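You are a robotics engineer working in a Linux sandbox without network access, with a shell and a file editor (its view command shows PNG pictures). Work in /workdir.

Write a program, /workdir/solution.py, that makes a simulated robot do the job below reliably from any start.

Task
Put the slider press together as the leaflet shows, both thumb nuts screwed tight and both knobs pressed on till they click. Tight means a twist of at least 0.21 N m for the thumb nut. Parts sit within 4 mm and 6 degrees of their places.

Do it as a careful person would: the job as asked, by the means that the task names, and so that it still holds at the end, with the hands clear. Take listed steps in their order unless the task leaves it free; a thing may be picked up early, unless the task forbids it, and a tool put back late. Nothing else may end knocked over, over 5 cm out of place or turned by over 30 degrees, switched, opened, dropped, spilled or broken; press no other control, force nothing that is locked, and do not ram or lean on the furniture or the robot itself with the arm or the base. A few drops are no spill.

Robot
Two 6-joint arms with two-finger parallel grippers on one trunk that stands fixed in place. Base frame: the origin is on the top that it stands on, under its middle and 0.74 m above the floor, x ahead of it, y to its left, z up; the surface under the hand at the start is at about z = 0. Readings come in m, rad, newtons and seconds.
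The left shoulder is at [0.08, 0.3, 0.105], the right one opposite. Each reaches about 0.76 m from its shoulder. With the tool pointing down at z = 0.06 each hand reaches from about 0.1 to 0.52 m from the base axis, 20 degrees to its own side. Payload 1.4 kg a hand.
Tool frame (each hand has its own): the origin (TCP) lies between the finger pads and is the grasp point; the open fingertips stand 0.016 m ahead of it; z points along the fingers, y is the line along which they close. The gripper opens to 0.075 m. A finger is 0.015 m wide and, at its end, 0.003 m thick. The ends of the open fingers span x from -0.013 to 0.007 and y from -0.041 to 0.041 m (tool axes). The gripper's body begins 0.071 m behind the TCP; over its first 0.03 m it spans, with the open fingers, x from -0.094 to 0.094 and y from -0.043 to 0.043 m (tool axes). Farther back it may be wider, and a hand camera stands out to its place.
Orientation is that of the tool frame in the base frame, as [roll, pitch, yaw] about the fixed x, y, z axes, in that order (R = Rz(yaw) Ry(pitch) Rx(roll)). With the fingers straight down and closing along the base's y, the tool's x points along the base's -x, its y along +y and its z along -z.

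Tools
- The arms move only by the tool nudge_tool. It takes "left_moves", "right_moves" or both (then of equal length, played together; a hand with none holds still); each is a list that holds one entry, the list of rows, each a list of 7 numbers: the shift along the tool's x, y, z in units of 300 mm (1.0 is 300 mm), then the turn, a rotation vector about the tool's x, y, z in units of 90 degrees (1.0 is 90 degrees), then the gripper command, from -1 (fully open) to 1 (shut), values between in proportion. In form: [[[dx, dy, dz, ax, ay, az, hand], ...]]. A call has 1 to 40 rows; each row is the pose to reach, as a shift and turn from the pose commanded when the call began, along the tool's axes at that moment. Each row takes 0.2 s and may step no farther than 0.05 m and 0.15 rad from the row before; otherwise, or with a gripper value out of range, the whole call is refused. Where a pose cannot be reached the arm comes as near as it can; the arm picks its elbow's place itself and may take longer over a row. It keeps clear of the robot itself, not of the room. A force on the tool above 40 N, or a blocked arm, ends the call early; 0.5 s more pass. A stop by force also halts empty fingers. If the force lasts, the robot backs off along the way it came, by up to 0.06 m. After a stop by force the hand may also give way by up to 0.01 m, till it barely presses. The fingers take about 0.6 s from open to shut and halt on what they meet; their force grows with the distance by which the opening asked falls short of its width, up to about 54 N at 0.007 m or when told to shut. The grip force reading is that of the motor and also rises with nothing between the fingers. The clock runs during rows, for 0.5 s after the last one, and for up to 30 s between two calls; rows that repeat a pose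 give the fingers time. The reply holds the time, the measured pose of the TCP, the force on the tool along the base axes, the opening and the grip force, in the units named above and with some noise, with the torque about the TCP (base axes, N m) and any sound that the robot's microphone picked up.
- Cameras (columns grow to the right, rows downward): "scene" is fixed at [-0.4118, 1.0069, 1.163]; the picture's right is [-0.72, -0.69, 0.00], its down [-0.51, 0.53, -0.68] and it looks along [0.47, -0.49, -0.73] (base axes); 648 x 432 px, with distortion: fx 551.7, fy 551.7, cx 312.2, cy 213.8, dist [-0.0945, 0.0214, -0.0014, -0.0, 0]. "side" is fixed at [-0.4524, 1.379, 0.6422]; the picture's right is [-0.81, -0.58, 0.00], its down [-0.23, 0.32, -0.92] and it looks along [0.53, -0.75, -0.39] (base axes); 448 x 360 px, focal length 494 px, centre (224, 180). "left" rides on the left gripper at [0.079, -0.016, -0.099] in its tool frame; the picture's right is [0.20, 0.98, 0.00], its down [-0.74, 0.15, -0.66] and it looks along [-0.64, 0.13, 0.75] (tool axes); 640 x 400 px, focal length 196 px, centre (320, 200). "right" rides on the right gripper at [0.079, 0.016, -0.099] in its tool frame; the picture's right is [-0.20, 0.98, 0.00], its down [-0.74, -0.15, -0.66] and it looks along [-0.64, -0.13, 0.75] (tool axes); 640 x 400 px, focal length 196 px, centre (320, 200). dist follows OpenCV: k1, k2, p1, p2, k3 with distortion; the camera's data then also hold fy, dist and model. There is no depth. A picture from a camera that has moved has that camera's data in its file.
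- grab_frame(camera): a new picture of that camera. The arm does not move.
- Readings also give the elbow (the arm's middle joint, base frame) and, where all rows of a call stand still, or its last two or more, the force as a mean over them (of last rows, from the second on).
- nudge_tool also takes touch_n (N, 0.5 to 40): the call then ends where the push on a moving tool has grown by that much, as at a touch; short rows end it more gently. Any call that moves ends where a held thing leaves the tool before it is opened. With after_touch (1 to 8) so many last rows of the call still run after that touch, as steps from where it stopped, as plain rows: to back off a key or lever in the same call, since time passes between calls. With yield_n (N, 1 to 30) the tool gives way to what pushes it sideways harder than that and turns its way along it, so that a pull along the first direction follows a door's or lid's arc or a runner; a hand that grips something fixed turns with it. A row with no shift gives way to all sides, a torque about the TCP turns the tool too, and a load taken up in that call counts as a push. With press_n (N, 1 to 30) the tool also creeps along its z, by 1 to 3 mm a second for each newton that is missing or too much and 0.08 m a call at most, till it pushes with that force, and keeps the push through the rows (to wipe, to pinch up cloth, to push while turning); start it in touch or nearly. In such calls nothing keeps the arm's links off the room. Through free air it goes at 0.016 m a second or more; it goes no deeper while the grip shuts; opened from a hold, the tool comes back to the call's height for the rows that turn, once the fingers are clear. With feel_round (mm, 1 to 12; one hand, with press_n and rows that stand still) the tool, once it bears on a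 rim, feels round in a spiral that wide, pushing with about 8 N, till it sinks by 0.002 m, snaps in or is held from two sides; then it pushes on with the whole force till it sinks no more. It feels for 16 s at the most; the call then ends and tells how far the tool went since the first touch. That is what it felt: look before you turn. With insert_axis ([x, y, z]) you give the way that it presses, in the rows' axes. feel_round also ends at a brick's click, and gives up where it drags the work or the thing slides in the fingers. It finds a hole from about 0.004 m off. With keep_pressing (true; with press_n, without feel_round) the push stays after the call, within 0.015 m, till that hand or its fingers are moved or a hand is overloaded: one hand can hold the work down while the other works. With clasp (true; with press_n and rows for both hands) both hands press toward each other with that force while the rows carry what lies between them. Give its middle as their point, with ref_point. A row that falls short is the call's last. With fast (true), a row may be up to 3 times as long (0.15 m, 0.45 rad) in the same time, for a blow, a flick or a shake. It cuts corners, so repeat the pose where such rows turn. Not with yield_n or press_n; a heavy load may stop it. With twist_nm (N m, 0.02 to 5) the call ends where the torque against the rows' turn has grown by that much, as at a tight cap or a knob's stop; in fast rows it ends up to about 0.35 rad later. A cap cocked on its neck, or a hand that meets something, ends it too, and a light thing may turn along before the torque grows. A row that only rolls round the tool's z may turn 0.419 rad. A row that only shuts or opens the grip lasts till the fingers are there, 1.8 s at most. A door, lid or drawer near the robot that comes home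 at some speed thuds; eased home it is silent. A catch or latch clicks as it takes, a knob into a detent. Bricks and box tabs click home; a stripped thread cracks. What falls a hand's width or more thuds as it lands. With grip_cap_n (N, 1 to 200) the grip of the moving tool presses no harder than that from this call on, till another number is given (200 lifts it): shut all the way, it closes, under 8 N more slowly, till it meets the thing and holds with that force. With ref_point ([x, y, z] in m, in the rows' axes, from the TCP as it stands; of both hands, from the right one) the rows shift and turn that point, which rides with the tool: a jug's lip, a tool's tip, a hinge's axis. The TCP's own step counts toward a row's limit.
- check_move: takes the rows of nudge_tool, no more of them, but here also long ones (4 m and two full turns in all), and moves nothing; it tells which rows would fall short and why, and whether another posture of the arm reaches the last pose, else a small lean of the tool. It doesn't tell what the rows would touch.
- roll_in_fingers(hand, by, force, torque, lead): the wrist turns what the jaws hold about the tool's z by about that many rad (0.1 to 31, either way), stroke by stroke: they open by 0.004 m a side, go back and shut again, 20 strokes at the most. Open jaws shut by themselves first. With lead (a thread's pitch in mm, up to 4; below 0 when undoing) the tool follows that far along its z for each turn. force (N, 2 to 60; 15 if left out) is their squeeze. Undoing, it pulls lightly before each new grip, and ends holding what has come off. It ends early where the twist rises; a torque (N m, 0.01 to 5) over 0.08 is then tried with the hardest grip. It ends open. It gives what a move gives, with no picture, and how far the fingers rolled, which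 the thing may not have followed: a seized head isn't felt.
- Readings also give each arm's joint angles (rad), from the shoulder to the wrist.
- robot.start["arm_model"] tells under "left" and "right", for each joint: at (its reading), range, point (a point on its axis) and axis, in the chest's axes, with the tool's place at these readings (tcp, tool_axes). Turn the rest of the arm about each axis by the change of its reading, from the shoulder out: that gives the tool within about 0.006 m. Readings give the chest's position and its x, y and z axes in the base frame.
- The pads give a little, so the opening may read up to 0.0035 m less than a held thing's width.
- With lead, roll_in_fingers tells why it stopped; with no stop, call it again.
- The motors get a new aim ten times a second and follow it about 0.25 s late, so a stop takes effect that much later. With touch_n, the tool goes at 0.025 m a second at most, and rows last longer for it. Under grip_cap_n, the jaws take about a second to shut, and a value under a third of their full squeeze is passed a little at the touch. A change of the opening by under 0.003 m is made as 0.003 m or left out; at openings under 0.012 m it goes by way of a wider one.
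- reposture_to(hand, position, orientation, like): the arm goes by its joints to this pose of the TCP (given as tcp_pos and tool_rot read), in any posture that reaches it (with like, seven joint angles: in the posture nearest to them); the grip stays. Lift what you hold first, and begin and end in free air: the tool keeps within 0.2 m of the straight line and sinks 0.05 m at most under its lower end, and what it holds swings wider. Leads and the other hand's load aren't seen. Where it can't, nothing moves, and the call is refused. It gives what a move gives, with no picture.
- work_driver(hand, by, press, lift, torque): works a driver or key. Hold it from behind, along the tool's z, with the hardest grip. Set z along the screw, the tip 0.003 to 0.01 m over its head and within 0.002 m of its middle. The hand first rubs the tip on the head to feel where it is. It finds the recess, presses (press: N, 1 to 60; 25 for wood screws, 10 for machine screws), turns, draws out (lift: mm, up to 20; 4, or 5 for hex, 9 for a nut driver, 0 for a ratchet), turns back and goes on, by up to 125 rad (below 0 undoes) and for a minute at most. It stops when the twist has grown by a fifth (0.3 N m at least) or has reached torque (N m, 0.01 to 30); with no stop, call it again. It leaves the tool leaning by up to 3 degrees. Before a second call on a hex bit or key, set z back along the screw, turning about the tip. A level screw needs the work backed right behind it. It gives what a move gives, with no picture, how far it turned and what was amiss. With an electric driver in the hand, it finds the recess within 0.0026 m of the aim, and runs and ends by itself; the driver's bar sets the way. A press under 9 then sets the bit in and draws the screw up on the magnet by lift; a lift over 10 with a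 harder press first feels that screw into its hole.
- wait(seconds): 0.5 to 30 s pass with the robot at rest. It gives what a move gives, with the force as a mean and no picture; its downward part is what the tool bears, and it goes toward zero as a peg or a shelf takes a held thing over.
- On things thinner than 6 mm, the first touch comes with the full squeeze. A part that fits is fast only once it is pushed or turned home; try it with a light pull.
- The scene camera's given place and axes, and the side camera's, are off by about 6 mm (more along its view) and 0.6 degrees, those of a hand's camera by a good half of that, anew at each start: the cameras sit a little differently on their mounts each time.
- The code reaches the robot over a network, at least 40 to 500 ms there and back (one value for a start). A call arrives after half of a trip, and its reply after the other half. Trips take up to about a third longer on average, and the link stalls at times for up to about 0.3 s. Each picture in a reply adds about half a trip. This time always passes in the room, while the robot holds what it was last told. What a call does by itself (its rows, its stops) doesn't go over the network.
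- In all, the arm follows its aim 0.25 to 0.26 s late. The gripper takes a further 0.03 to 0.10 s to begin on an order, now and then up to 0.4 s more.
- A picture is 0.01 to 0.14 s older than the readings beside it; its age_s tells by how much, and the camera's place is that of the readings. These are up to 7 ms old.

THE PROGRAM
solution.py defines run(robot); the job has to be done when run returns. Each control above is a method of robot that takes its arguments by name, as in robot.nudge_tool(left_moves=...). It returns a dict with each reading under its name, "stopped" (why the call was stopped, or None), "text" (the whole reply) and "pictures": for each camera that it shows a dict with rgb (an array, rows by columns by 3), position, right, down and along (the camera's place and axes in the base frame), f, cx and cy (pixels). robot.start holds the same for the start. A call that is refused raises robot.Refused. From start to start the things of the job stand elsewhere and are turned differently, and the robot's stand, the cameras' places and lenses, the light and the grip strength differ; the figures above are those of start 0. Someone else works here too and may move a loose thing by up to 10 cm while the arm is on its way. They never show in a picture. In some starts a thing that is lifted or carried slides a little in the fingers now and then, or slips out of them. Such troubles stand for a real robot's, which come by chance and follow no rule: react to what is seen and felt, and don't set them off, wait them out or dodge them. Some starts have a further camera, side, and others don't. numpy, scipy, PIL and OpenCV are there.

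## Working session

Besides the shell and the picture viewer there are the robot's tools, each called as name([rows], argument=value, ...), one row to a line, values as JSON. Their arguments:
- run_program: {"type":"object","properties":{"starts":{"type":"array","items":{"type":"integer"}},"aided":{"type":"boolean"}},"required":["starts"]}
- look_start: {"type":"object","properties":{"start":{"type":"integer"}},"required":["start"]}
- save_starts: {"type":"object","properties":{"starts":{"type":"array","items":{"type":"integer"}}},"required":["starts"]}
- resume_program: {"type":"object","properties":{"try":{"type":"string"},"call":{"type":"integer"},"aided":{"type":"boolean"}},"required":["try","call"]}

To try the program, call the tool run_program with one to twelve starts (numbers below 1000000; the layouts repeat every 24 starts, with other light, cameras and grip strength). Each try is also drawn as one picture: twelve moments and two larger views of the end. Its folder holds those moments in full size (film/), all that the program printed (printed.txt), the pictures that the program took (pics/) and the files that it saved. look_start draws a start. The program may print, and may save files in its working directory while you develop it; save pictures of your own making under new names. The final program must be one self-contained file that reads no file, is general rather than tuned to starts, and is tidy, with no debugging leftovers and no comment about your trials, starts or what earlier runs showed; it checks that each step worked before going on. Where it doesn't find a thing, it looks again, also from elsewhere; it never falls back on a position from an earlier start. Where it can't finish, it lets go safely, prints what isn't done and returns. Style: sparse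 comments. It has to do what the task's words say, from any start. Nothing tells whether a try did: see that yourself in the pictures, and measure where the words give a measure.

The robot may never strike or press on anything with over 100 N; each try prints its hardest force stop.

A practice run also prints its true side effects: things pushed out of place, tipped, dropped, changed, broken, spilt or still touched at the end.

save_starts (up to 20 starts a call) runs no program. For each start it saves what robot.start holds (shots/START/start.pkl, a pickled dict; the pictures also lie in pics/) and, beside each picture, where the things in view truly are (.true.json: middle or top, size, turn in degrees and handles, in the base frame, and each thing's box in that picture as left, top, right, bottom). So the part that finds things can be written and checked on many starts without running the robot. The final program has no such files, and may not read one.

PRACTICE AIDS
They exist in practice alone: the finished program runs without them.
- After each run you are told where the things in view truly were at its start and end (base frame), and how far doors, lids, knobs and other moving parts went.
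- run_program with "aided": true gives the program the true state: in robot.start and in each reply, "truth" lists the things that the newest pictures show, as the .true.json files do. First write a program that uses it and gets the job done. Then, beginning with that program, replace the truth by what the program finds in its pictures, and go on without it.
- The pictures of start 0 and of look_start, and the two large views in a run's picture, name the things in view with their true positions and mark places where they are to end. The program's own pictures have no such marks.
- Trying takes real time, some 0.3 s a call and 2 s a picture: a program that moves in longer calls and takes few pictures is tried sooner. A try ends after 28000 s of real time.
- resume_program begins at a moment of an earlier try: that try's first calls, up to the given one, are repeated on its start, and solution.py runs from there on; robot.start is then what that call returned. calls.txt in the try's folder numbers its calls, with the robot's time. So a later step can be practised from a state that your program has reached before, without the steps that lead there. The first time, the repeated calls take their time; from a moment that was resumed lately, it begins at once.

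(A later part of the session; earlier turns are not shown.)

```bash
cd /workdir; sed -n '/^KIT = /,$p' src/e_parts.py; cat src/i_find.py
```

```text
KIT = [DISC, DISC, RING, RING, PLUNGER, PLUNGER, BRIDGE, NUT, NUT, BUSH, BUSH, KNOB, KNOB]


class Thing:
    def __init__(self, shape, T):
        self.shape, self.T = shape, T
        self.size = np.hypot(shape.radius, shape.height / 2)
        self.fitted, self.likeness = False, 1.

    @property
    def axis(self):
        return self.T[:3, 2]

    @property
    def stands(self):
        """Whether it is known well and stands on an end."""
        return self.likeness > .8 and abs(self.axis[2]) > .999

    @property
    def middle(self):
        return apply(self.T, [0, 0, self.shape.height / 2])

    @property
    def centre(self):
        return apply(self.T, self.shape.bulk)

    @property
    def bounds(self):
        X = apply(self.T, self.shape.hull)
        return X.min(0) - .002, X.max(0) + .002

    def distance(self, X):
        return self.shape.distance(apply(inv(self.T), X))

    def may_hide(self, other, eye):
        return capsule_distance(self.middle, eye, other.middle) < self.size + other.size

    def hides(self, X, eye):
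        back = inv(self.T)
        return self.shape.hides(apply(back, X + .0008 * unit(eye - X)), apply(back, eye))


# ---------------------------------------------------------------- finding things

PANEL = Block('panel', (.0335, .069), .0002, 'red', rounding=0)
# The leaflet's red panel and its body, from the middle of its lower edge.
TO_PANEL = pose(about(1, -LEAFLET_SLOPE)) @ pose(p=[.0555, -.101, 0])
TO_BODY = pose(about(1, -LEAFLET_SLOPE)) @ pose(p=[.167, 0, -.099])
FOUND = .6
GROOVES = .008, .0169


def find_leaflet(views):
    grid, best = TableGrid(.008), (.3, None)
    inner = [(x, y, 0) for x in (-.025, .025) for y in np.linspace(-.06, .06, 5)]
    outer = [(x, y, 0) for x in (-.044, .044) for y in (-.06, 0, .06)] + [(x, y, 0) for x in (-.025, .025) for y in (-.08, .08)]
    points = apply(TO_PANEL, inner + outer)
    votes = {z: vote(views, grid.at(z), 'red') for z in set(points[:, 2])}
    for yaw in deg(np.arange(-40, 41, 2)):
        cells = np.round(points @ about(2, yaw).T / grid.step).astype(int)
        seen = [np.roll(votes[z], (-i, -j), (0, 1)) for z, (i, j, _) in zip(points[:, 2], cells)]
        score = np.mean(seen[:len(inner)], 0) - np.mean(seen[len(inner):], 0)
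        if score.max() > best[0]:
            best = score.max(), pose(about(2, yaw), grid.at(0)[np.unravel_index(score.argmax(), score.shape)])
    if best[1] is not None:
        panel = Thing(PANEL, best[1] @ TO_PANEL)
        frame = fit([panel], best_views(views, panel.middle), best[1], [.005, .005, 1e-4, 1e-4, 1e-4, .05], (5, 3, 2))
        return Thing(LEAFLET, frame @ TO_BODY)


def best_views(views, spot, count=5):
    around = spot + .015 * np.vstack([np.eye(3), -np.eye(3)])
    return sorted((view for view in views if view.sees(around).mean() > .8 and norm(view.eye - spot) < .55),
                  key=lambda view: norm(view.eye - spot))[:count]


def busy_spots(views, least):
    """Places where the views agree on edges of several directions, the busiest first."""
    grid, total, weight = TableGrid(.003), 0, 0
    X = grid.at(.012)
    for view in views:
        uv = view.project(X)
        free = cv2.erode(sample(view.free, uv), np.ones((5, 5))) > .99
        a, b, c = gradients(sample(view.rgb, uv))
        a, b, c, share = (cv2.GaussianBlur(np.float32(t), (0, 0), 3.3) for t in (*(free / (a + c + 64) * [a, b, c]), free))
        minor = ((a + c) / 2 - np.hypot((a - c) / 2, b)) / np.maximum(share, .1)
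        w = ramp(share, .5, .9) * ramp(norm(X - view.eye, axis=-1), .6, .25) ** 2
        total, weight = total + w * np.log(minor + .005), weight + w
    busy = np.exp((total + .1 * np.log(.005)) / (weight + .1))
    X, busy = X[busy > least], busy[busy > least]
    while len(X):
        spot = X[busy.argmax()]
        yield spot
        far = norm(X - spot, axis=1) > .022
        X, busy = X[far], busy[far]


def gradients(image):
    x, y = cv2.Sobel(image, -1, 1, 0) / 8, cv2.Sobel(image, -1, 0, 1) / 8
    return (x * x).sum(-1), (x * y).sum(-1), (y * y).sum(-1)


class Patch:
    """A spot's surroundings in a view, at one scale, with the edges sorted by direction."""
    HALF, PIXEL, WAYS = 96, .00125, 8

    def __init__(self, view, spot):
        self.eye = view.eye
        self.R = turn_onto(UP, unit(spot - view.eye))
        self.f = norm(spot - view.eye) / self.PIXEL
        k = (np.arange(2 * self.HALF + 1) - self.HALF) / self.f
        uv = view.project(self.eye + np.stack([*np.meshgrid(k, k, indexing='xy'), np.ones((len(k),) * 2)], -1) @ self.R.T)
        self.free = cv2.erode(sample(view.free, uv), np.ones((5, 5)), borderValue=0) > .99
        a, b, c = gradients(sample(view.rgb, uv))
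        strength, edges = ramp(np.sqrt(a + c), 1, 5) * self.free, []
        for way in np.arange(self.WAYS) * np.pi / self.WAYS:
            x, y = np.cos(way), np.sin(way)
            edge = np.float32(strength * ((a * x * x + 2 * b * x * y + c * y * y) / (a + c + 1e-6)) ** 6)
            edges.append(cv2.GaussianBlur(edge, (0, 0), 1.2) - .8 * cv2.GaussianBlur(edge, (0, 0), 6))
        self.edges = np.array(edges)

    def match(self, shape, poses):
        """For poses that are turned alike: the edges along the outline, and its visible length."""
        T = poses[len(poses) // 2]
        X, m = shape.outline((self.eye - T[:3, 3]) @ T[:3, :3])
        X, m = (Y[::1 + len(Y) // 80] @ T[:3, :3].T @ self.R for Y in (X, m))
        Y = X + ((poses[:, :3, 3] - self.eye) @ self.R)[:, None]
        u, v = (np.clip(self.f * Y[..., k] / Y[..., 2] + self.HALF + .5, 0, 2 * self.HALF).astype(int) for k in (0, 1))
        way = np.round(np.arctan2(m[:, 1], m[:, 0]) / np.pi * self.WAYS).astype(int) % self.WAYS
        return np.array([self.edges[way, v, u].mean(1), self.free[v, u].mean(1)])


def attitudes(shape, freedom):
    """How a turned part may lie: on an end (freedom 0), also on its side (1), also leaning on something (2)."""
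    step = .006 / np.hypot(shape.radius, shape.height / 2)
    lean = np.arange(step, max(.35, 2.2 * step), step)
    tilts = [tilt for tilt in shape.rests() if freedom or np.sin(tilt) < .01]
    if freedom > 1:
        tilts += list(lean) + list(np.pi - lean) * (shape is not PLUNGER)
    return [about(2, yaw) @ about(1, tilt) for tilt in tilts if shape not in (RING, DISC) or tilt < 2
            for yaw in np.linspace(0, 2 * np.pi, 1 + int(2 * np.pi * np.sin(tilt) / step), endpoint=False)]


def colour_share(part, views):
    X = apply(part.T, part.shape.bulk + .7 * (part.shape.hull - part.shape.bulk))
    maps = [sample(view.map(part.shape.colour or 'yellow'), view.project(X)[None])[0, view.sees(X)] for view in views]
    share = np.concatenate(maps + [[0]]).mean()
    return ramp(share, .1, .5) if part.shape.colour else ramp(share, .5, .2)


def rests_flat(part, world):
    X = apply(part.T, part.shape.hull)
    X = X[X[:, 2] < X[:, 2].min() + .001]
    X = X[world.floor(X) > X[:, 2] - .002]
    return len(X) > 1 and cv2.pointPolygonTest(cv2.convexHull(np.float32(X[:, :2])), part.centre[:2].tolist(), True) > -.002


def bring_to_rest(part, views, world):
    """A part that nearly lies at rest on a flat top is taken to do so."""
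    tilt = angle_between(part.axis, UP)
    rest = min(part.shape.rests(), key=lambda rest: abs(rest - tilt))
    R = rot((rest - tilt) * unit(np.cross(UP, part.axis))) @ part.T[:3, :3]
    trial = Thing(part.shape, world.lay(part.shape, R, part.centre)[0])
    if abs(rest - tilt) < .35 and rests_flat(trial, world):
        fit([trial], views, pose(p=trial.centre), [.003, .003, .0005, .005, .005, .1], (3, 2), world.things)
        benefit = .2 if world.level(part.centre, part.size) else .06
        if agreement(trial, views, world.things) > agreement(part, views, world.things) - benefit:
            part.T = trial.T


def flipped(part):
    return part.T @ pose(about(0, np.pi), part.shape.height * UP)


def grooved(disc, views):
    """How much the disc's faces show grooves on its top and the pin's hole below, not the other way round."""
    total = 0
    for view in views:
        on_top = (view.eye - disc.middle) @ disc.axis > 0

        def shade(radius):
            X = apply(disc.T, circle_outline(on_top * DISC.height * UP, radius, UP)[0])
            return np.log(sample(view.rgb, view.project(X)[None])[0].sum(1) + 1), view.sees(X)

        def darker(radius, *beside):
            shades, seen = zip(*map(shade, (radius, *beside)))
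            seen = np.all(seen, 0)
            return np.mean((np.mean(shades[1:], 0) - shades[0])[seen]) if seen.sum() > 8 else 0

        signs = sum(darker(r, r - .002, r + .002) for r in GROOVES) - .3 * darker(.002, .0055)
        total += signs * (view.eye - disc.middle) @ disc.axis / norm(view.eye - disc.middle) ** 3
    return total


def square(half, count):
    k = np.linspace(-half, half, count)
    return np.stack(np.meshgrid(k, k, [0]), -1).reshape(-1, 3)


def identify(spot, shapes, views, world, freedom):
    """For each shape that may lie near the spot: its likeliest pose, with its likeness."""
    views, near = best_views(views, spot), square(.015, 11)
    shapes = [shape for shape in shapes if views and not (shape.colour and vote(views, spot + near[None], shape.colour).max() < .3)]
    patches, found = [Patch(view, spot) for view in views[:4] if shapes], {}

    def match(shape, poses):
        edges, length = sum(patch.match(shape, poses) for patch in patches)
        return edges / (length + .08 * len(patches))

    for shape in shapes:
        trials, chosen, middle = [], [], spot
        if shape.radius > .02:
            poses = world.lay(shape, np.eye(3), spot + square(.033, 23))
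            middle = poses[match(shape, poses).argmax(), :3, 3]
        level = world.level(spot, shape.radius + .03)
        for R in attitudes(shape, freedom - (level and freedom == 2)):
            centre = middle if abs(R[2, 2]) > .9 else spot
            poses = shifted(world.lay(shape, R, centre)[0], near) if level else world.lay(shape, R, centre + near)
            score = match(shape, poses)
            trials.append((score.max(), Thing(shape, poses[score.argmax()])))
        trials.sort(key=lambda trial: -trial[0])
        for score, part in trials:
            if score > max(.1, .6 * trials[0][0]) and len(chosen) < 5 and all(part.axis @ c.axis < .93 for c in chosen):
                chosen.append(part)
        for part in chosen:
            fit([part], views, pose(p=part.centre), [.004, .004, .002, .15, .15, .15], (3, 2, 2), world.things)
            bring_to_rest(part, views, world)
            if shape is DISC and grooved(part, views) < 0:
                part.T = flipped(part)
            edges = 1.9 * match(shape, part.T[None])[0] + .5 * agreement(part, views, world.things)
            part.likeness = edges * colour_share(part, views) * min(1, .7 + .1 * len(views))
            if not any(overlap(part, thing) for thing in world.things if thing not in world.boards):
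                found[shape] = max(found.get(shape, part), part, key=lambda part: part.likeness)
    if DISC in found and PLUNGER in found and found[PLUNGER].likeness > .75 * found[DISC].likeness:
        del found[DISC]
    return list(found.values())


def find_bridge(views, world):
    grid, found = TableGrid(.005), []
    X = grid.at(.016)
    known = [thing for thing in world.things if thing.shape in (PLATE, LEAFLET)]
    votes = vote(views, X, 'red') * np.all([thing.distance(X) > .004 for thing in known], 0)
    for x, y, yaw in find_rectangles(grid, np.float32(votes), BRIDGE.half, 2, .015):
        near = best_views(views, np.array([x, y, .01]), 6)
        part = Thing(BRIDGE, world.lay(BRIDGE, about(2, yaw), [x, y, 0])[0])
        fit([part], near, pose(about(2, yaw), part.middle), [.005, .008, .004, .04, .03, .05], (6, 4, 3, 2), world.things)
        bring_to_rest(part, near, world)
        part.likeness = 1.4 * agreement(part, near, world.things) * colour_share(part, near)
        found.append(part)
    return found


def overlap(a, b):
    if norm(a.middle - b.middle) > a.size + b.size:
        return False
    return min(a.distance(apply(b.T, b.shape.hull)).min(), b.distance(apply(a.T, a.shape.hull)).min(),
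               a.distance(b.centre) - .006, b.distance(a.centre) - .006) < -.0045


def share_out(found, wanted):
    """The likeliest parts, at most one in a place and one for each wanted shape."""
    places = []
    for part in sorted((part for part in found if part.likeness > FOUND), key=lambda part: -part.likeness):
        place = next((place for place in places if overlap(place[0], part)), None)
        if place is None:
            places.append([part])
        else:
            place.append(part)
    best = [[next((part for part in place if part.shape is shape), None) for shape in wanted] for place in places]
    scores = np.reshape([[part.likeness if part else 0 for part in row] for row in best], (len(places), len(wanted)))
    return [best[i][k] for i, k in zip(*linear_sum_assignment(scores, maximize=True)) if scores[i, k]]


def find_parts(views, world, around=np.zeros(3), within=np.inf):
    """Adds to the world those missing parts that the views show."""
    if BRIDGE in world.missing():
        world.parts += share_out(find_bridge(views, world), [BRIDGE])
    for freedom, least in ((0, .09), (2, .09), (3, .05)):
        wanted, found = [shape for shape in world.missing() if shape is not BRIDGE], []
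        solid = [thing for thing in world.things if isinstance(thing.shape, Round) or thing.shape in (LEAFLET, BRIDGE)]
        for spot in busy_spots(views, least) if wanted else ():
            free = min(thing.distance(spot + [[0, 0, 0], [0, 0, .012]]).min() for thing in solid) > .003
            if free and world.on_bench(spot) and norm((spot - around)[:2]) < within:
                found += identify(spot, dict.fromkeys(wanted), views, world, freedom)
        for part in share_out([part for part in found if freedom or part.stands], wanted):
            others = identify(part.centre, [part.shape], views, world, max(freedom, 2))
            world.parts.append(max([part] + others, key=lambda other: other.likeness + .03 * (other is part)))
```

```bash
cd /workdir && ls && ls src dev && wc -l src/*.py && cat dev/build.py
```

```text
dev
pics
runs
shots
solution.py
src
start0
tmp
dev:
armfit.py
ba.py
bench.py
build.py
core0.py
crops.py
dbg.py
e.py
e1.py
e10.py
e11.py
e12.py
e13.py
e2.py
e3.py
e4.py
e5.py
e6.py
e6a.py
e7.py
e8.py
e9.py
ed.py
lib.py
log.py
mem.sh
mont.py
r.py
t1.py
t2.py
t_b1.py
t_b2.py
t_b3.py
t_b4.py
t_b5.py
t_b96.py
t_br.py
t_cal.py
t_carve.py
t_case.py
t_cov.py
t_dim2.py
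t_dim3.py
t_dim4.py
t_dim5.py
t_dims.py
t_f0.py
t_f1.py
t_f2.py
t_feat.py
t_find.py
t_foot.py
t_geo.py
t_held.py
t_hit.py
t_id.py
t_inf.py
t_ins.py
t_kin.py
t_leaf.py
t_mem.py
t_mos.py
t_plan.py
t_prof.py
t_self.py
t_self2.py
t_self3.py
t_self4.py
t_self5.py
t_self6.py
t_self7.py
t_self8.py
t_shape.py
t_tw.py
t_v.py
t_v2.py
v0.py
x_self.py

src:
a_geom.py
b_arm.py
c_vision.py
d_calib.py
e_parts.py
f_world.py
g_motion.py
h_fit.py
i_find.py
j_plan.py
m_look.py
n_job.py
   163 src/a_geom.py
   138 src/b_arm.py
   144 src/c_vision.py
   159 src/d_calib.py
   173 src/e_parts.py
   196 src/f_world.py
   146 src/g_motion.py
    50 src/h_fit.py
   248 src/i_find.py
   229 src/j_plan.py
   172 src/m_look.py
   374 src/n_job.py
  2192 total
import glob,sys
src=''.join(open(f).read() for f in sorted(glob.glob('/workdir/src/[a-y]_*.py')))
for f in sys.argv[1:]: src+='\n\n'+open(f).read()
open('/workdir/solution.py','w').write(src); compile(src,'s','exec'); print(len(src.splitlines()),'lines')
```

```bash
cd /workdir && cat src/a_geom.py src/b_arm.py src/c_vision.py src/d_calib.py
```

```text
"""Assembles the slider press: discs, rings, plungers, bridge, thumb nuts, bushes, knobs.

Units are m and rad. The hand cameras first survey the table and calibrate both arms against
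the press base and the boards; every part is then found, gripped, measured in the fingers,
fitted and checked by camera.
"""
import copy
import itertools

import cv2
import numpy as np
from scipy.optimize import linear_sum_assignment
from scipy.sparse.csgraph import dijkstra

UP = np.array([0., 0., 1.])
deg = np.radians
norm = np.linalg.norm


# ---------------------------------------------------------------- geometry

def unit(v):
    return v / (norm(v, axis=-1, keepdims=True) + 1e-12)


def rot(v):
    return cv2.Rodrigues(np.asarray(v, float))[0]


def rotvec(R):
    w = np.array([R[2, 1] - R[1, 2], R[0, 2] - R[2, 0], R[1, 0] - R[0, 1]]) / 2
    s, c = norm(w), (np.trace(R) - 1) / 2
    if s < 1e-6:
        return w if c > 0 else cv2.Rodrigues(np.ascontiguousarray(R))[0].ravel()
    return w * np.arctan2(s, c) / s


def about(axis, angle):
    """Rotation matrices about a coordinate axis, for any array of angles."""
    angle = np.asarray(angle, float)
    R = np.zeros(angle.shape + (3, 3))
    a, b = (axis + 1) % 3, (axis + 2) % 3
    R[..., axis, axis] = 1
    R[..., a, a] = R[..., b, b] = np.cos(angle)
    R[..., b, a] = np.sin(angle)
    R[..., a, b] = -np.sin(angle)
    return R


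def pose(R=np.eye(3), p=(0, 0, 0)):
    R, p = np.asarray(R), np.asarray(p)
    T = np.zeros(np.broadcast_shapes(R.shape[:-2], p.shape[:-1]) + (4, 4))
    T[..., :3, :3], T[..., :3, 3], T[..., 3, 3] = R, p, 1
    return T


def inv(T):
    R = np.swapaxes(T[..., :3, :3], -1, -2)
    return pose(R, -(R @ T[..., :3, 3:])[..., 0])


def apply(T, X):
    return np.asarray(X) @ np.swapaxes(T[..., :3, :3], -1, -2) + (T[..., None, :3, 3] if T.ndim > 2 else T[:3, 3])


def shifted(T, d):
    return pose(T[..., :3, :3], T[..., :3, 3] + d)


def moved(T, x):
    """T shifted by x[:3] and turned about its own origin by x[3:], both along the base axes."""
    return pose(rot(x[3:6]) @ T[:3, :3], T[:3, 3] + x[:3])


def motion(A, B):
    """The x for which moved(A, x) is B."""
    return np.r_[B[:3, 3] - A[:3, 3], rotvec(B[:3, :3] @ A[:3, :3].T)]


def turn_onto(a, b):
    w = np.cross(a, b)
    if norm(w) < 1e-9:
        return np.eye(3) if a @ b > 0 else rot(np.pi * unit(np.cross(a, [1, .1, .2])))
    return rot(unit(w) * np.arctan2(norm(w), a @ b))


def angle_between(a, b):
    return np.arctan2(norm(np.cross(a, b), axis=-1), np.sum(a * b, axis=-1))


def wrap(a):
    return (a + np.pi) % (2 * np.pi) - np.pi


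DOWN = np.diag([-1., 1., -1.])


def tool(yaw, pitch=0., roll=0.):
    """Tool orientation: fingers down, then leaning towards yaw by pitch, then rolled."""
    return about(2, yaw) @ about(1, -np.asarray(pitch)) @ DOWN @ about(2, roll)


# ---------------------------------------------------------------- kinematics
# Joints here: swing, shoulder, elbow, wrist pitch, wrist lean, roll; the same for both arms.

SHOULDER = np.array([.02, 0, .105])
UPPER_ARM, FOREARM, FOREARM_BEND, WRIST = .264, .252, .2405, .074
HAND = np.array([.044, 0, .1664])


def chain(j):
    """Tool pose, joint points and joint axes in the frame of the arm's foot."""
    j = np.asarray(j)
    swing = about(2, j[..., 0])
    out, side = swing[..., 0], swing[..., 1]

    def link(length, angle):
        return length * (np.sin(angle)[..., None] * out + np.cos(angle)[..., None] * UP)

    pitch = j[..., 1] + j[..., 2] + j[..., 3]
    shoulder = swing @ SHOULDER
    elbow = shoulder + link(UPPER_ARM, j[..., 1])
    wrist = elbow + link(FOREARM, j[..., 1] + j[..., 2] - FOREARM_BEND)
    hub = wrist + link(WRIST, pitch)
    pitched = swing @ about(1, pitch - np.pi)
    leaned = pitched @ about(0, j[..., 4])
    R = leaned @ about(2, j[..., 5]) @ DOWN
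    points = np.stack([0 * out, shoulder, elbow, wrist, hub, hub], -2)
    axes = np.stack([swing[..., 2], side, side, side, pitched[..., 0], leaned[..., 2]], -2)
    return pose(R, hub + R @ HAND), points, axes


def joints_for(T):
    """Joint angles for tool poses in the frame of the arm's foot; nan where out of reach."""
    R = T[..., :3, :3]
    hub = T[..., :3, 3] - R @ HAND
    swing = np.arctan2(hub[..., 1], hub[..., 0])
    M = about(2, -swing) @ R @ DOWN
    tip = np.arctan2(M[..., 0, 2], M[..., 2, 2])
    lean = -np.arcsin(np.clip(M[..., 1, 2], -1, 1))
    roll = np.arctan2(M[..., 1, 0], M[..., 1, 1])
    pitch = tip + np.pi
    r = np.hypot(hub[..., 0], hub[..., 1]) - SHOULDER[0] - WRIST * np.sin(pitch)
    z = hub[..., 2] - SHOULDER[2] - WRIST * np.cos(pitch)
    c = (r * r + z * z - UPPER_ARM ** 2 - FOREARM ** 2) / (2 * UPPER_ARM * FOREARM)
    bend = np.where(np.abs(c) < 1, np.arccos(np.clip(c, -1, 1)), np.nan)
    shoulder = np.arctan2(r, z) - np.arctan2(FOREARM * np.sin(bend), UPPER_ARM + FOREARM * np.cos(bend))
    elbow = bend + FOREARM_BEND
    return np.stack([swing, shoulder, elbow, pitch - shoulder - elbow, lean, roll], -1)


def jacobian(points, axes, p):
    return np.concatenate([np.cross(axes, p[..., None, :] - points), axes], -1).swapaxes(-1, -2)


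def gravity_torque(j):
    T, P, A = chain(j)
    hand = T[..., :3, 3] + T[..., :3, :3] @ [-.035, 0, -.08]
    middles = [(P[..., k, :] + P[..., k + 1, :]) / 2 for k in (1, 2, 3, 4)] + [hand]
    torque = np.zeros(np.shape(j))
    for k, (mass, c) in enumerate(zip((1.4, 1., .45, .4, .8), middles), 2):
        torque[..., :k] += np.sum(A * np.cross(c[..., None, :] - P, -9.81 * mass * UP), -1)[..., :k]
    return torque


# ---------------------------------------------------------------- arms

class Trouble(Exception):
    """A step did not work."""


class Astray(Trouble):
    """The bench is not as it was thought to be."""


class Lost(Trouble):
    """A part is no longer where it was thought to be."""

    def __init__(self, part, why):
        super().__init__(f'a {part.shape.name} {why}')
        self.part = part


# What separates the true arm from its readings: foot pose, joint zeros, sag per N m,
# play (swing, lean, roll) and the camera's seat, each with its expected spread.
FOOT, ZERO, SAG, PLAY, SEAT = slice(0, 6), slice(6, 12), slice(12, 16), slice(16, 19), slice(19, 25)
SPREAD = np.r_[[.008] * 3, [.02] * 3, [.03] * 6, .002, .004, .01, .02, [.002, .003, .004], [.0004] * 3, [.008] * 3]

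# A finger in slices: z, far edge (x) and thickness; its near edge is at FINGER_FRONT.
FINGER = np.array([[.016, -.004, .0025], [-.009, -.025, .0068], [-.04, -.055, .0188], [-.053, -.094, .025],
                   [-.072, -.094, .025]])
FINGER_FRONT, OPEN = .007, .075


def on_finger(X, side, width):
    return X * [1, side, 1] + [0, side * width / 2, 0]


def cover_finger():
    balls, z = [], .0147
    while z > -.068:
        back, r = (np.interp(-z, -FINGER[:, 0], c) for c in (FINGER[:, 1], FINGER[:, 2] / 2))
        count = 2 + int((FINGER_FRONT - back - 2 * r) / max(.007, 1.8 * r))
        balls += [(x, r, z, r) for x in np.linspace(back + r, FINGER_FRONT - r, count)]
        z -= max(.006, 1.5 * r)
    return np.array(balls + [(x, y, z, .006) for x in (-.092, .005) for y, z in ((.002, -.055), (.023, -.055), (.023, -.07))])


FINGER_BALLS = cover_finger()
PALM_BALLS = np.array([(x, y, -.076, .017) for x in (-.082, -.056, -.03, -.004) for y in (-.03, 0, .03)]
                      + [(-.082, y, -.097, .017) for y in (-.03, 0, .03)]
                      + [(x, y, z, .007) for x, z in ((-.091, -.073), (-.091, -.104), (.005, -.085)) for y in (-.04, .04)]
                      + [(-.044, 0, -.12, .036), (-.044, 0, -.166, .042)]
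                      + [(.085, -.016, -.108, .023), (.05, -.01, -.122, .018), (.015, 0, -.122, .018)])


class Kinematics:
    def __init__(self, start, name):
        self.name, self.side = name, 1 if name == 'left' else -1
        model = start['arm_model'][name]
        self.foot = pose(p=[model['point'][0][0], model['point'][0][1], 0])
        ends = np.array([self.own_joints(q) for q in np.array(model['range']).T])
        self.low, self.high = ends.min(0), ends.max(0)
        self.error = np.zeros(len(SPREAD))
        self.swung = 0.
        self.j = None
        self.read(start)
        picture = start['pictures'][name]
        U, _, V = np.linalg.svd(np.array([picture['right'], picture['down'], picture['along']]).T)
        self.camera_seat = inv(self.reading) @ pose(U @ V, picture['position'])

    def own_joints(self, q):
        return np.array([-self.side * q[0], q[1], q[3], q[4], self.side * (q[5] - np.pi / 2), self.side * q[6]])

    def read(self, reply):
        roll, pitch, yaw = reply[self.name + '_tool_rot']
        self.reading = pose(about(2, yaw) @ about(1, pitch) @ about(0, roll), reply[self.name + '_tcp_pos'])
        j = self.own_joints(reply[self.name + '_joint angles'])
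        T, points, axes = chain(j)
        weight = np.array([5., 5, 5, 1, 1, 1])
        J = jacobian(points, axes, T[:3, 3]) * weight[:, None]
        j = j + np.linalg.solve(J.T @ J + np.eye(6), J.T @ (weight * motion(self.foot @ T, self.reading)))
        if self.j is not None:
            self.swung = np.clip(self.swung + (j[0] - self.j[0]) / .004, -1, 1)
        self.j = j
        self.width = reply[self.name + '_grip_width']

    @staticmethod
    def slack(j, swung=0.):
        """How each joint answers to its zero, sag and play."""
        torque = gravity_torque(j)
        M = np.zeros(np.shape(j) + (13,))
        M[..., range(6), range(6)] = 1
        M[..., range(1, 5), range(6, 10)] = torque[..., 1:5] - [5, 6, 1, 0]
        M[..., 0, 10] = swung
        M[..., [4, 5], [11, 12]] = np.tanh(torque[..., 4:] / .04)
        return M

    def true_foot(self):
        return moved(self.foot, self.error[FOOT])

    def true_joints(self, j, swung=0.):
        return j + self.slack(j, swung) @ self.error[6:19]

    def tool_pose(self, j, swung=0.):
        return self.true_foot() @ chain(self.true_joints(j, swung))[0]

    def joints(self, T):
        """The readings at which the tool truly stands at T; nan where it cannot."""
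        true = joints_for(inv(self.true_foot()) @ T)
        j = true - self.error[ZERO]
        for _ in range(2):
            j = j + true - self.true_joints(j)
        return j

    def spare(self, j):
        """Distance from the nearest joint limit or from the stretched elbow."""
        low = np.maximum(self.low, [-9, -9, FOREARM_BEND + .25, -9, -9, -9])
        return np.nan_to_num(np.minimum(j - low, self.high - j).min(-1), nan=-1.)

    def camera_in_tool(self):
        return moved(np.eye(4), self.error[SEAT]) @ self.camera_seat

    def camera_pose(self, j, swung):
        """The camera's true pose, and its derivative by the arm's errors."""
        slack, foot = self.slack(j, swung), self.true_foot()
        T, points, axes = chain(j + slack @ self.error[6:19])
        T = foot @ T
        C = T @ self.camera_in_tool()
        J = np.zeros((6, len(SPREAD)))
        J[:, FOOT] = np.eye(6)
        J[:3, 3:6] = np.cross(np.eye(3), C[:3, 3] - foot[:3, 3]).T
        J[:, 6:19] = jacobian(apply(foot, points), axes @ foot[:3, :3].T, C[:3, 3]) @ slack
        J[:, SEAT] = np.kron(np.eye(2), T[:3, :3])
        J[:3, 22:] = np.cross(T[:3, :3].T, C[:3, 3] - T[:3, 3]).T
        return C, J

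    def hand_balls(self, width):
        """Balls (x, y, z, radius) that cover the hand, in the tool frame."""
        fingers = [np.c_[on_finger(FINGER_BALLS[:, :3], side, width), FINGER_BALLS[:, 3]] for side in (-1, 1)]
        return np.vstack(fingers + [PALM_BALLS * [1, self.side, 1, 1]])


# ---------------------------------------------------------------- pictures

def store(image):
    return np.round(255 * image).astype(np.uint16 if image.ndim == 3 else np.uint8)


def sample(stored, uv):
    uv = uv.astype(np.float32)
    return cv2.remap(stored, uv[..., 0], uv[..., 1], cv2.INTER_LINEAR, borderMode=cv2.BORDER_CONSTANT) / np.float32(255)


def ramp(x, a, b):
    return np.clip((x - a) / (b - a), 0, 1)


def colour_map(rgb, colour):
    r, g, b = np.moveaxis(rgb, -1, 0)
    if colour == 'red':
        return ramp((r - np.maximum(g, b)) / (r + 20), .2, .45)
    if colour == 'blue':
        return ramp((b - r) / (b + 20), .2, .4)
    if colour == 'yellow':
        return ramp((np.minimum(r, 1.4 * g) - b) / (r + 20), .3, .55) * ramp(g / (r + 1), .4, .55)
    if colour == 'white':
        return ramp(rgb.min(-1), 70, 110) * ramp(rgb.min(-1) / (rgb.max(-1) + 1), .55, .7)
    if colour == 'black':
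        return ramp(rgb.max(-1), 125, 85) * ramp(rgb.max(-1) - rgb.min(-1), 45, 25)


class View:
    """A picture from a hand camera, with the camera's pose in the base frame."""

    def __init__(self, arm, picture):
        self.arm, self.j, self.swung, self.width = arm, arm.j.copy(), arm.swung, arm.width
        self.f, self.centre = picture['f'], np.array([picture['cx'], picture['cy']]) - .5
        self.rgb = store(cv2.GaussianBlur(np.float32(picture['rgb']), (0, 0), .7))
        self.maps = {}
        self.deviation = np.zeros(6)
        self.update()
        self.mask_hand()

    def mask_hand(self):
        own, hand = self.from_tool(), np.zeros(self.rgb.shape[:2], np.uint8)
        slices = [[(x, y, z) for x in (max(back, -.065), FINGER_FRONT) for y in (0, thick)] for z, back, thick in FINGER]
        solids = [on_finger(np.vstack(pair), side, self.width) for pair in zip(slices, slices[1:]) for side in (-1, 1)]
        solids.append(np.array([(x, y, z) for x, z in ((-.094, -.076), (.01, -.058), (.01, -.11)) for y in (-.043, .043)]))
        for X in solids:
            cv2.fillConvexPoly(hand, cv2.convexHull(np.round(own.project(X) * 8).astype(np.int32)), 1, shift=3)
        hand[[0, -1]] = hand[:, [0, -1]] = 1
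        self.free = store(1. - cv2.dilate(hand, np.ones((3, 3))))

    def from_tool(self):
        """The same picture with the camera's pose in the tool frame."""
        own = copy.copy(self)
        own.C = self.arm.camera_in_tool()
        return own

    @property
    def eye(self):
        return self.C[:3, 3]

    def update(self):
        C, self.by_error = self.arm.camera_pose(self.j, self.swung)
        self.C = moved(C, self.deviation)

    def map(self, colour):
        if colour not in self.maps:
            self.maps[colour] = store(colour_map(self.rgb / np.float32(255), colour))
        return self.maps[colour]

    def project(self, X):
        Y = (X - self.eye) @ self.C[:3, :3]
        return np.where(Y[..., 2:] > .02, self.f * Y[..., :2] / np.maximum(Y[..., 2:], .02) + self.centre, -99)

    def sees(self, X):
        return sample(self.free, self.project(X).reshape(1, -1, 2)).reshape(X.shape[:-1]) > .99

    def rays(self, uv):
        return np.concatenate([(uv - self.centre) / self.f, np.ones(uv.shape[:-1] + (1,))], -1) @ self.C[:3, :3].T

    def find_edges(self, X, outward, reach, colour=None, inside=True):
        """Looks across a predicted outline for its edge; gives offsets, strengths and picture normals."""
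        uv, n = self.project(X), unit((outward @ self.C[:3, :3])[:, :2])
        s = np.arange(-reach - 3, reach + 3.01, .5)
        grid = uv[:, None] + n[:, None] * s[:, None]
        rgb, free = sample(self.rgb, grid), sample(self.free, grid)
        slope = norm(rgb[:, 7:-5] - rgb[:, 5:-7], axis=2)
        valid = (free[:, :-12] > .99) & (free[:, 12:] > .99)
        seen = valid[:, valid.shape[1] // 2].copy()
        if colour:
            m = sample(self.map(colour), grid)
            m = m if inside else 1 - m
            valid &= np.minimum(m[:, :-12], m[:, 2:-10]) - np.maximum(m[:, 12:], m[:, 10:-2]) > .4
        valid[:, 1:-1] &= (slope[:, 1:-1] >= slope[:, :-2]) & (slope[:, 1:-1] >= slope[:, 2:])
        valid[:, [0, -1]] = False
        s = s[6:-6]
        best = np.argmax(valid * slope * np.exp(-.5 * (s / reach) ** 2), 1)
        i, k = np.arange(len(X)), np.clip(best, 1, len(s) - 2)
        a, b, c = slope[i, k - 1], slope[i, k], slope[i, k + 1]
        offset = s[k] + .25 * np.clip((a - c) / np.minimum(a - 2 * b + c, -1e-6), -1, 1)
        return uv + n * offset[:, None], n, b * valid[i, best], seen

    def misfit(self, X, uv, n):
        """Distances of projected points from their edges, and the derivative by each point."""
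        Y = (X - self.eye) @ self.C[:3, :3]
        z = np.maximum(Y[:, 2:], .02)
        r = np.sum((self.f * Y[:, :2] / z + self.centre - uv) * n, 1)
        return r, self.f / z * np.c_[n, -np.sum(n * Y[:, :2] / z, 1)] @ self.C[:3, :3].T


def by_motion(gradient, X, origin):
    return np.c_[gradient, np.cross(X - origin, gradient)]


# ---------------------------------------------------------------- outlines
# An outline is a set of points on a thing's visible edges, with the direction across each edge.

def across(X, tangent, outward, eye):
    m = unit(np.cross(X - eye, tangent))
    return m * np.sign(np.sum(m * outward, -1, keepdims=True))


def slab_outline(half, z0, z1, rounding, eye, step):
    corners = np.array([[1, -1], [1, 1], [-1, 1], [-1, -1]]) * (np.array(half) - rounding)
    points, normals = [], []
    for a, b in zip(corners, np.roll(corners, -1, 0)):
        t = np.r_[unit(b - a), 0]
        out = np.cross(t, UP)
        facing = (eye[:2] - a) @ out[:2] > 0
        s = np.linspace(.04, .96, max(2, round(norm(b - a) / step)))[:, None]
        X = np.c_[a + (b - a) * s, np.full(len(s), z0 + rounding if facing else z1 - rounding)]
        m = across(X, t, out + (-UP if facing else UP), eye)
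        points.append(X + rounding * m)
        normals.append(m)
    return np.vstack(points), np.vstack(normals)


def circle_outline(centre, radius, eye, n=24):
    a = (np.arange(n) + .5) * 2 * np.pi / n
    out = np.c_[np.cos(a), np.sin(a), 0 * a]
    X = centre + radius * out
    return X, across(X, np.cross(UP, out), out, eye)


# ---------------------------------------------------------------- calibration

BASE_HALF, BASE_BOTTOM, BASE_TOP, ROUNDING = (.0648, .1297), .003, .019, .003
PAD_Y, PAD_RADIUS, PAD_TOP = .042, .0258, .025
BOARD_HALF, BOARD_TOP = .1375, .008
PICTURE_SPREAD = np.r_[[.0005] * 3, [.002] * 3]
# Straight stretches of a finger's outline: both ends (mm), the outward side and the points to use.
FINGER_EDGES = [((6.6, 3.3, 11), (6.5, 5.9, -3), (0, 1, 0), 4), ((6.9, 7.8, -14.1), (6.9, 19.6, -42.1), (0, 1, 0), 8),
                ((-10.4, -.1, 8.1), (-38.7, 1.4, -24.6), (-.3, -1, .3), 10), ((7.3, .3, 13), (7.3, 1.4, 13), (.5, 0, 1), 1)]


def seat_camera(arm, views):
    """Finds from the open fingers' outline where the camera sits on the hand."""
    lines = [(np.array(a) + np.subtract(b, a) * (k + .5) / n, np.subtract(b, a), out)
             for a, b, out, n in FINGER_EDGES for k in range(n)]
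    points, tangents, outward = np.array(lines).swapaxes(0, 1)
    for reach in (16, 10, 5, 3, 2, 2):
        rows = []
        for view in views:
            own = view.from_tool()
            own.free = np.full_like(own.free, 255)
            for side in (-1, 1):
                X = on_finger(points / 1000, side, view.width)
                m = across(X, tangents * [1, side, 1], outward * [1, side, 1], own.eye)
                uv, n, strength, _ = own.find_edges(X, m, reach, 'black')
                r, g = own.misfit(X, uv, n)
                rows.append((np.c_[g, r] / np.hypot(max(.3, reach / 4), r)[:, None])[strength > 15])
        J = np.vstack(rows + [np.eye(3, 4) / .005])
        arm.camera_seat = shifted(arm.camera_seat, np.linalg.lstsq(J[:, :3], J[:, 3], rcond=None)[0])
    for view in views:
        view.update()
        view.mask_hand()


class Landmark:
    """The press base or a board: x, y, yaw and how far it is from being square."""

    def __init__(self, colour, x, y, yaw):
        self.colour, self.state = colour, np.array([x, y, yaw, 0.])

    @property
    def T(self):
        return pose(about(2, self.state[2]), [*self.state[:2], 0])

    @property
    def half(self):
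        return np.array(BASE_HALF) if self.colour == 'red' else BOARD_HALF + self.state[3] * np.array([1, -1])

    def outlines(self, eye):
        if self.colour == 'blue':
            return [(*slab_outline(self.half, 0, BOARD_TOP, ROUNDING, eye, .015), True)]
        pads = [(*circle_outline([0, y, PAD_TOP], PAD_RADIUS, eye), False) for y in (-PAD_Y, PAD_Y)]
        return [(*slab_outline(BASE_HALF, BASE_BOTTOM, BASE_TOP, ROUNDING, eye, .008), True)] + pads

    def match(self, view, reach):
        T, found = self.T, []
        for X, m, inside in self.outlines(apply(inv(T), view.eye)):
            uv, n, strength, _ = view.find_edges(apply(T, X), m @ T[:3, :3].T, reach, self.colour, inside)
            good = (strength > 8) & (norm(apply(T, X) - view.eye, axis=1) < .7)
            found.append((X[good], uv[good], n[good]))
        return [np.vstack(part) for part in zip(*found)]

    def misfit(self, view, X, uv, n):
        """Edge distances with their derivatives by the camera's pose and by the own state."""
        T = self.T
        W = apply(T, X)
        r, g = view.misfit(W, uv, n)
        own = by_motion(g, W, T[:3, 3])[:, [0, 1, 5]]
        stretch = np.sum(g @ T[:3, :3] * X * [1, -1, 0], 1) / BOARD_HALF * (self.colour == 'blue')
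        return r, -by_motion(g, W, view.eye), np.c_[own, stretch]


class TableGrid:
    def __init__(self, step):
        self.step = step
        self.xy = np.stack(np.meshgrid(np.arange(-.1, .8, step), np.arange(-.9, 1., step), indexing='ij'), -1)

    def at(self, z):
        return np.concatenate([self.xy, np.full(self.xy.shape[:2] + (1,), z)], -1)


def vote(views, X, colour):
    """How much the views that see each of a grid of points show that colour there."""
    total, weight = 0, 0
    for view in views:
        uv = view.project(X)
        w = sample(view.free, uv) * ramp(norm(X - view.eye, axis=-1), .65, .3)
        total, weight = total + w * sample(view.map(colour), uv), weight + w
    return np.float32(total / np.maximum(weight, .3))


def find_rectangles(grid, votes, half, count, border=.03):
    """The likeliest places (x, y, yaw) of a rectangle among the votes."""
    k = np.arange(-int(.22 / grid.step), int(.22 / grid.step) + 1) * grid.step
    offsets = np.stack(np.meshgrid(k, k, indexing='ij'), -1)
    yaws, scores, found = deg(np.arange(-90, 90, 4)), [], []
    for yaw in yaws:
        beyond = (np.abs(offsets @ about(2, yaw)[:2, :2]) - half).max(-1)
        inner, band = beyond < 0, (beyond > 0) & (beyond < border)
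        scores.append(cv2.filter2D(votes, -1, np.float32(inner / inner.sum() - .7 * band / band.sum()),
                                   borderType=cv2.BORDER_CONSTANT))
    scores = np.array(scores)
    for _ in range(count):
        a, i, j = np.unravel_index(scores.argmax(), scores.shape)
        if scores[a, i, j] > .25:
            found.append((*grid.xy[i, j], yaws[a]))
        scores[:, norm(grid.xy - grid.xy[i, j], axis=-1) < 1.8 * min(half)] = 0
    return found


def find_landmarks(views):
    grid = TableGrid(.008)
    kinds = ('red', BASE_HALF, BASE_TOP, 1), ('blue', [BOARD_HALF] * 2, BOARD_TOP, 2)
    return [Landmark(colour, *place) for colour, half, z, count in kinds
            for place in find_rectangles(grid, vote(views, grid.at(z), colour), half, count)]


def calibrate(arms, marks, views, reaches):
    """Fits both arms' errors and the landmarks' places to the edges in all views."""
    n = len(SPREAD)
    size = 2 * n + 4 * len(marks)
    for reach in reaches:
        matches = [[mark.match(view, reach) for mark in marks] for view in views]
        noise = max(.4, reach / 5)
        for _ in range(3):
            H = np.diag(np.r_[SPREAD, SPREAD, [.05, .05, .2, .003] * len(marks)] ** -2.)
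            b = -H @ np.r_[arms[0].error, arms[1].error, np.zeros(size - 2 * n)]
            own = []
            for view, found in zip(views, matches):
                rows, first = [], n * arms.index(view.arm)
                for k, (mark, edges) in enumerate(zip(marks, found)):
                    r, by_camera, by_mark = mark.misfit(view, *edges)
                    J = np.zeros((len(r), size + 7))
                    J[:, first:first + n] = by_camera @ view.by_error
                    J[:, 2 * n + 4 * k:2 * n + 4 * k + 4] = by_mark
                    J[:, size:] = np.c_[by_camera, -r]
                    rows.append(J / (2 * np.hypot(noise, r))[:, None])
                J = np.vstack(rows)
                M = J.T @ J
                M[size:-1, size:-1] += np.diag(PICTURE_SPREAD ** -2.)
                M[size:-1, -1] -= view.deviation / PICTURE_SPREAD ** 2
                S = np.linalg.solve(M[size:-1, size:-1], M[size:-1])
                M = M[:size] - M[:size, size:-1] @ S
                H, b = H + M[:, :size], b + M[:, -1]
                own.append(S)
            x = np.linalg.solve(H, b)
            for k, arm in enumerate(arms):
                arm.error += x[k * n:(k + 1) * n]
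            for k, mark in enumerate(marks):
                step = x[2 * n + 4 * k:2 * n + 4 * k + 4]
                mark.state += step
                for found in matches:
                    found[k][0] *= 1 + step[3] * np.array([1, -1, 0]) / BOARD_HALF
            for view, S in zip(views, own):
                view.deviation += S[:, -1] - S[:, :size] @ x
                view.update()
    return matches
```

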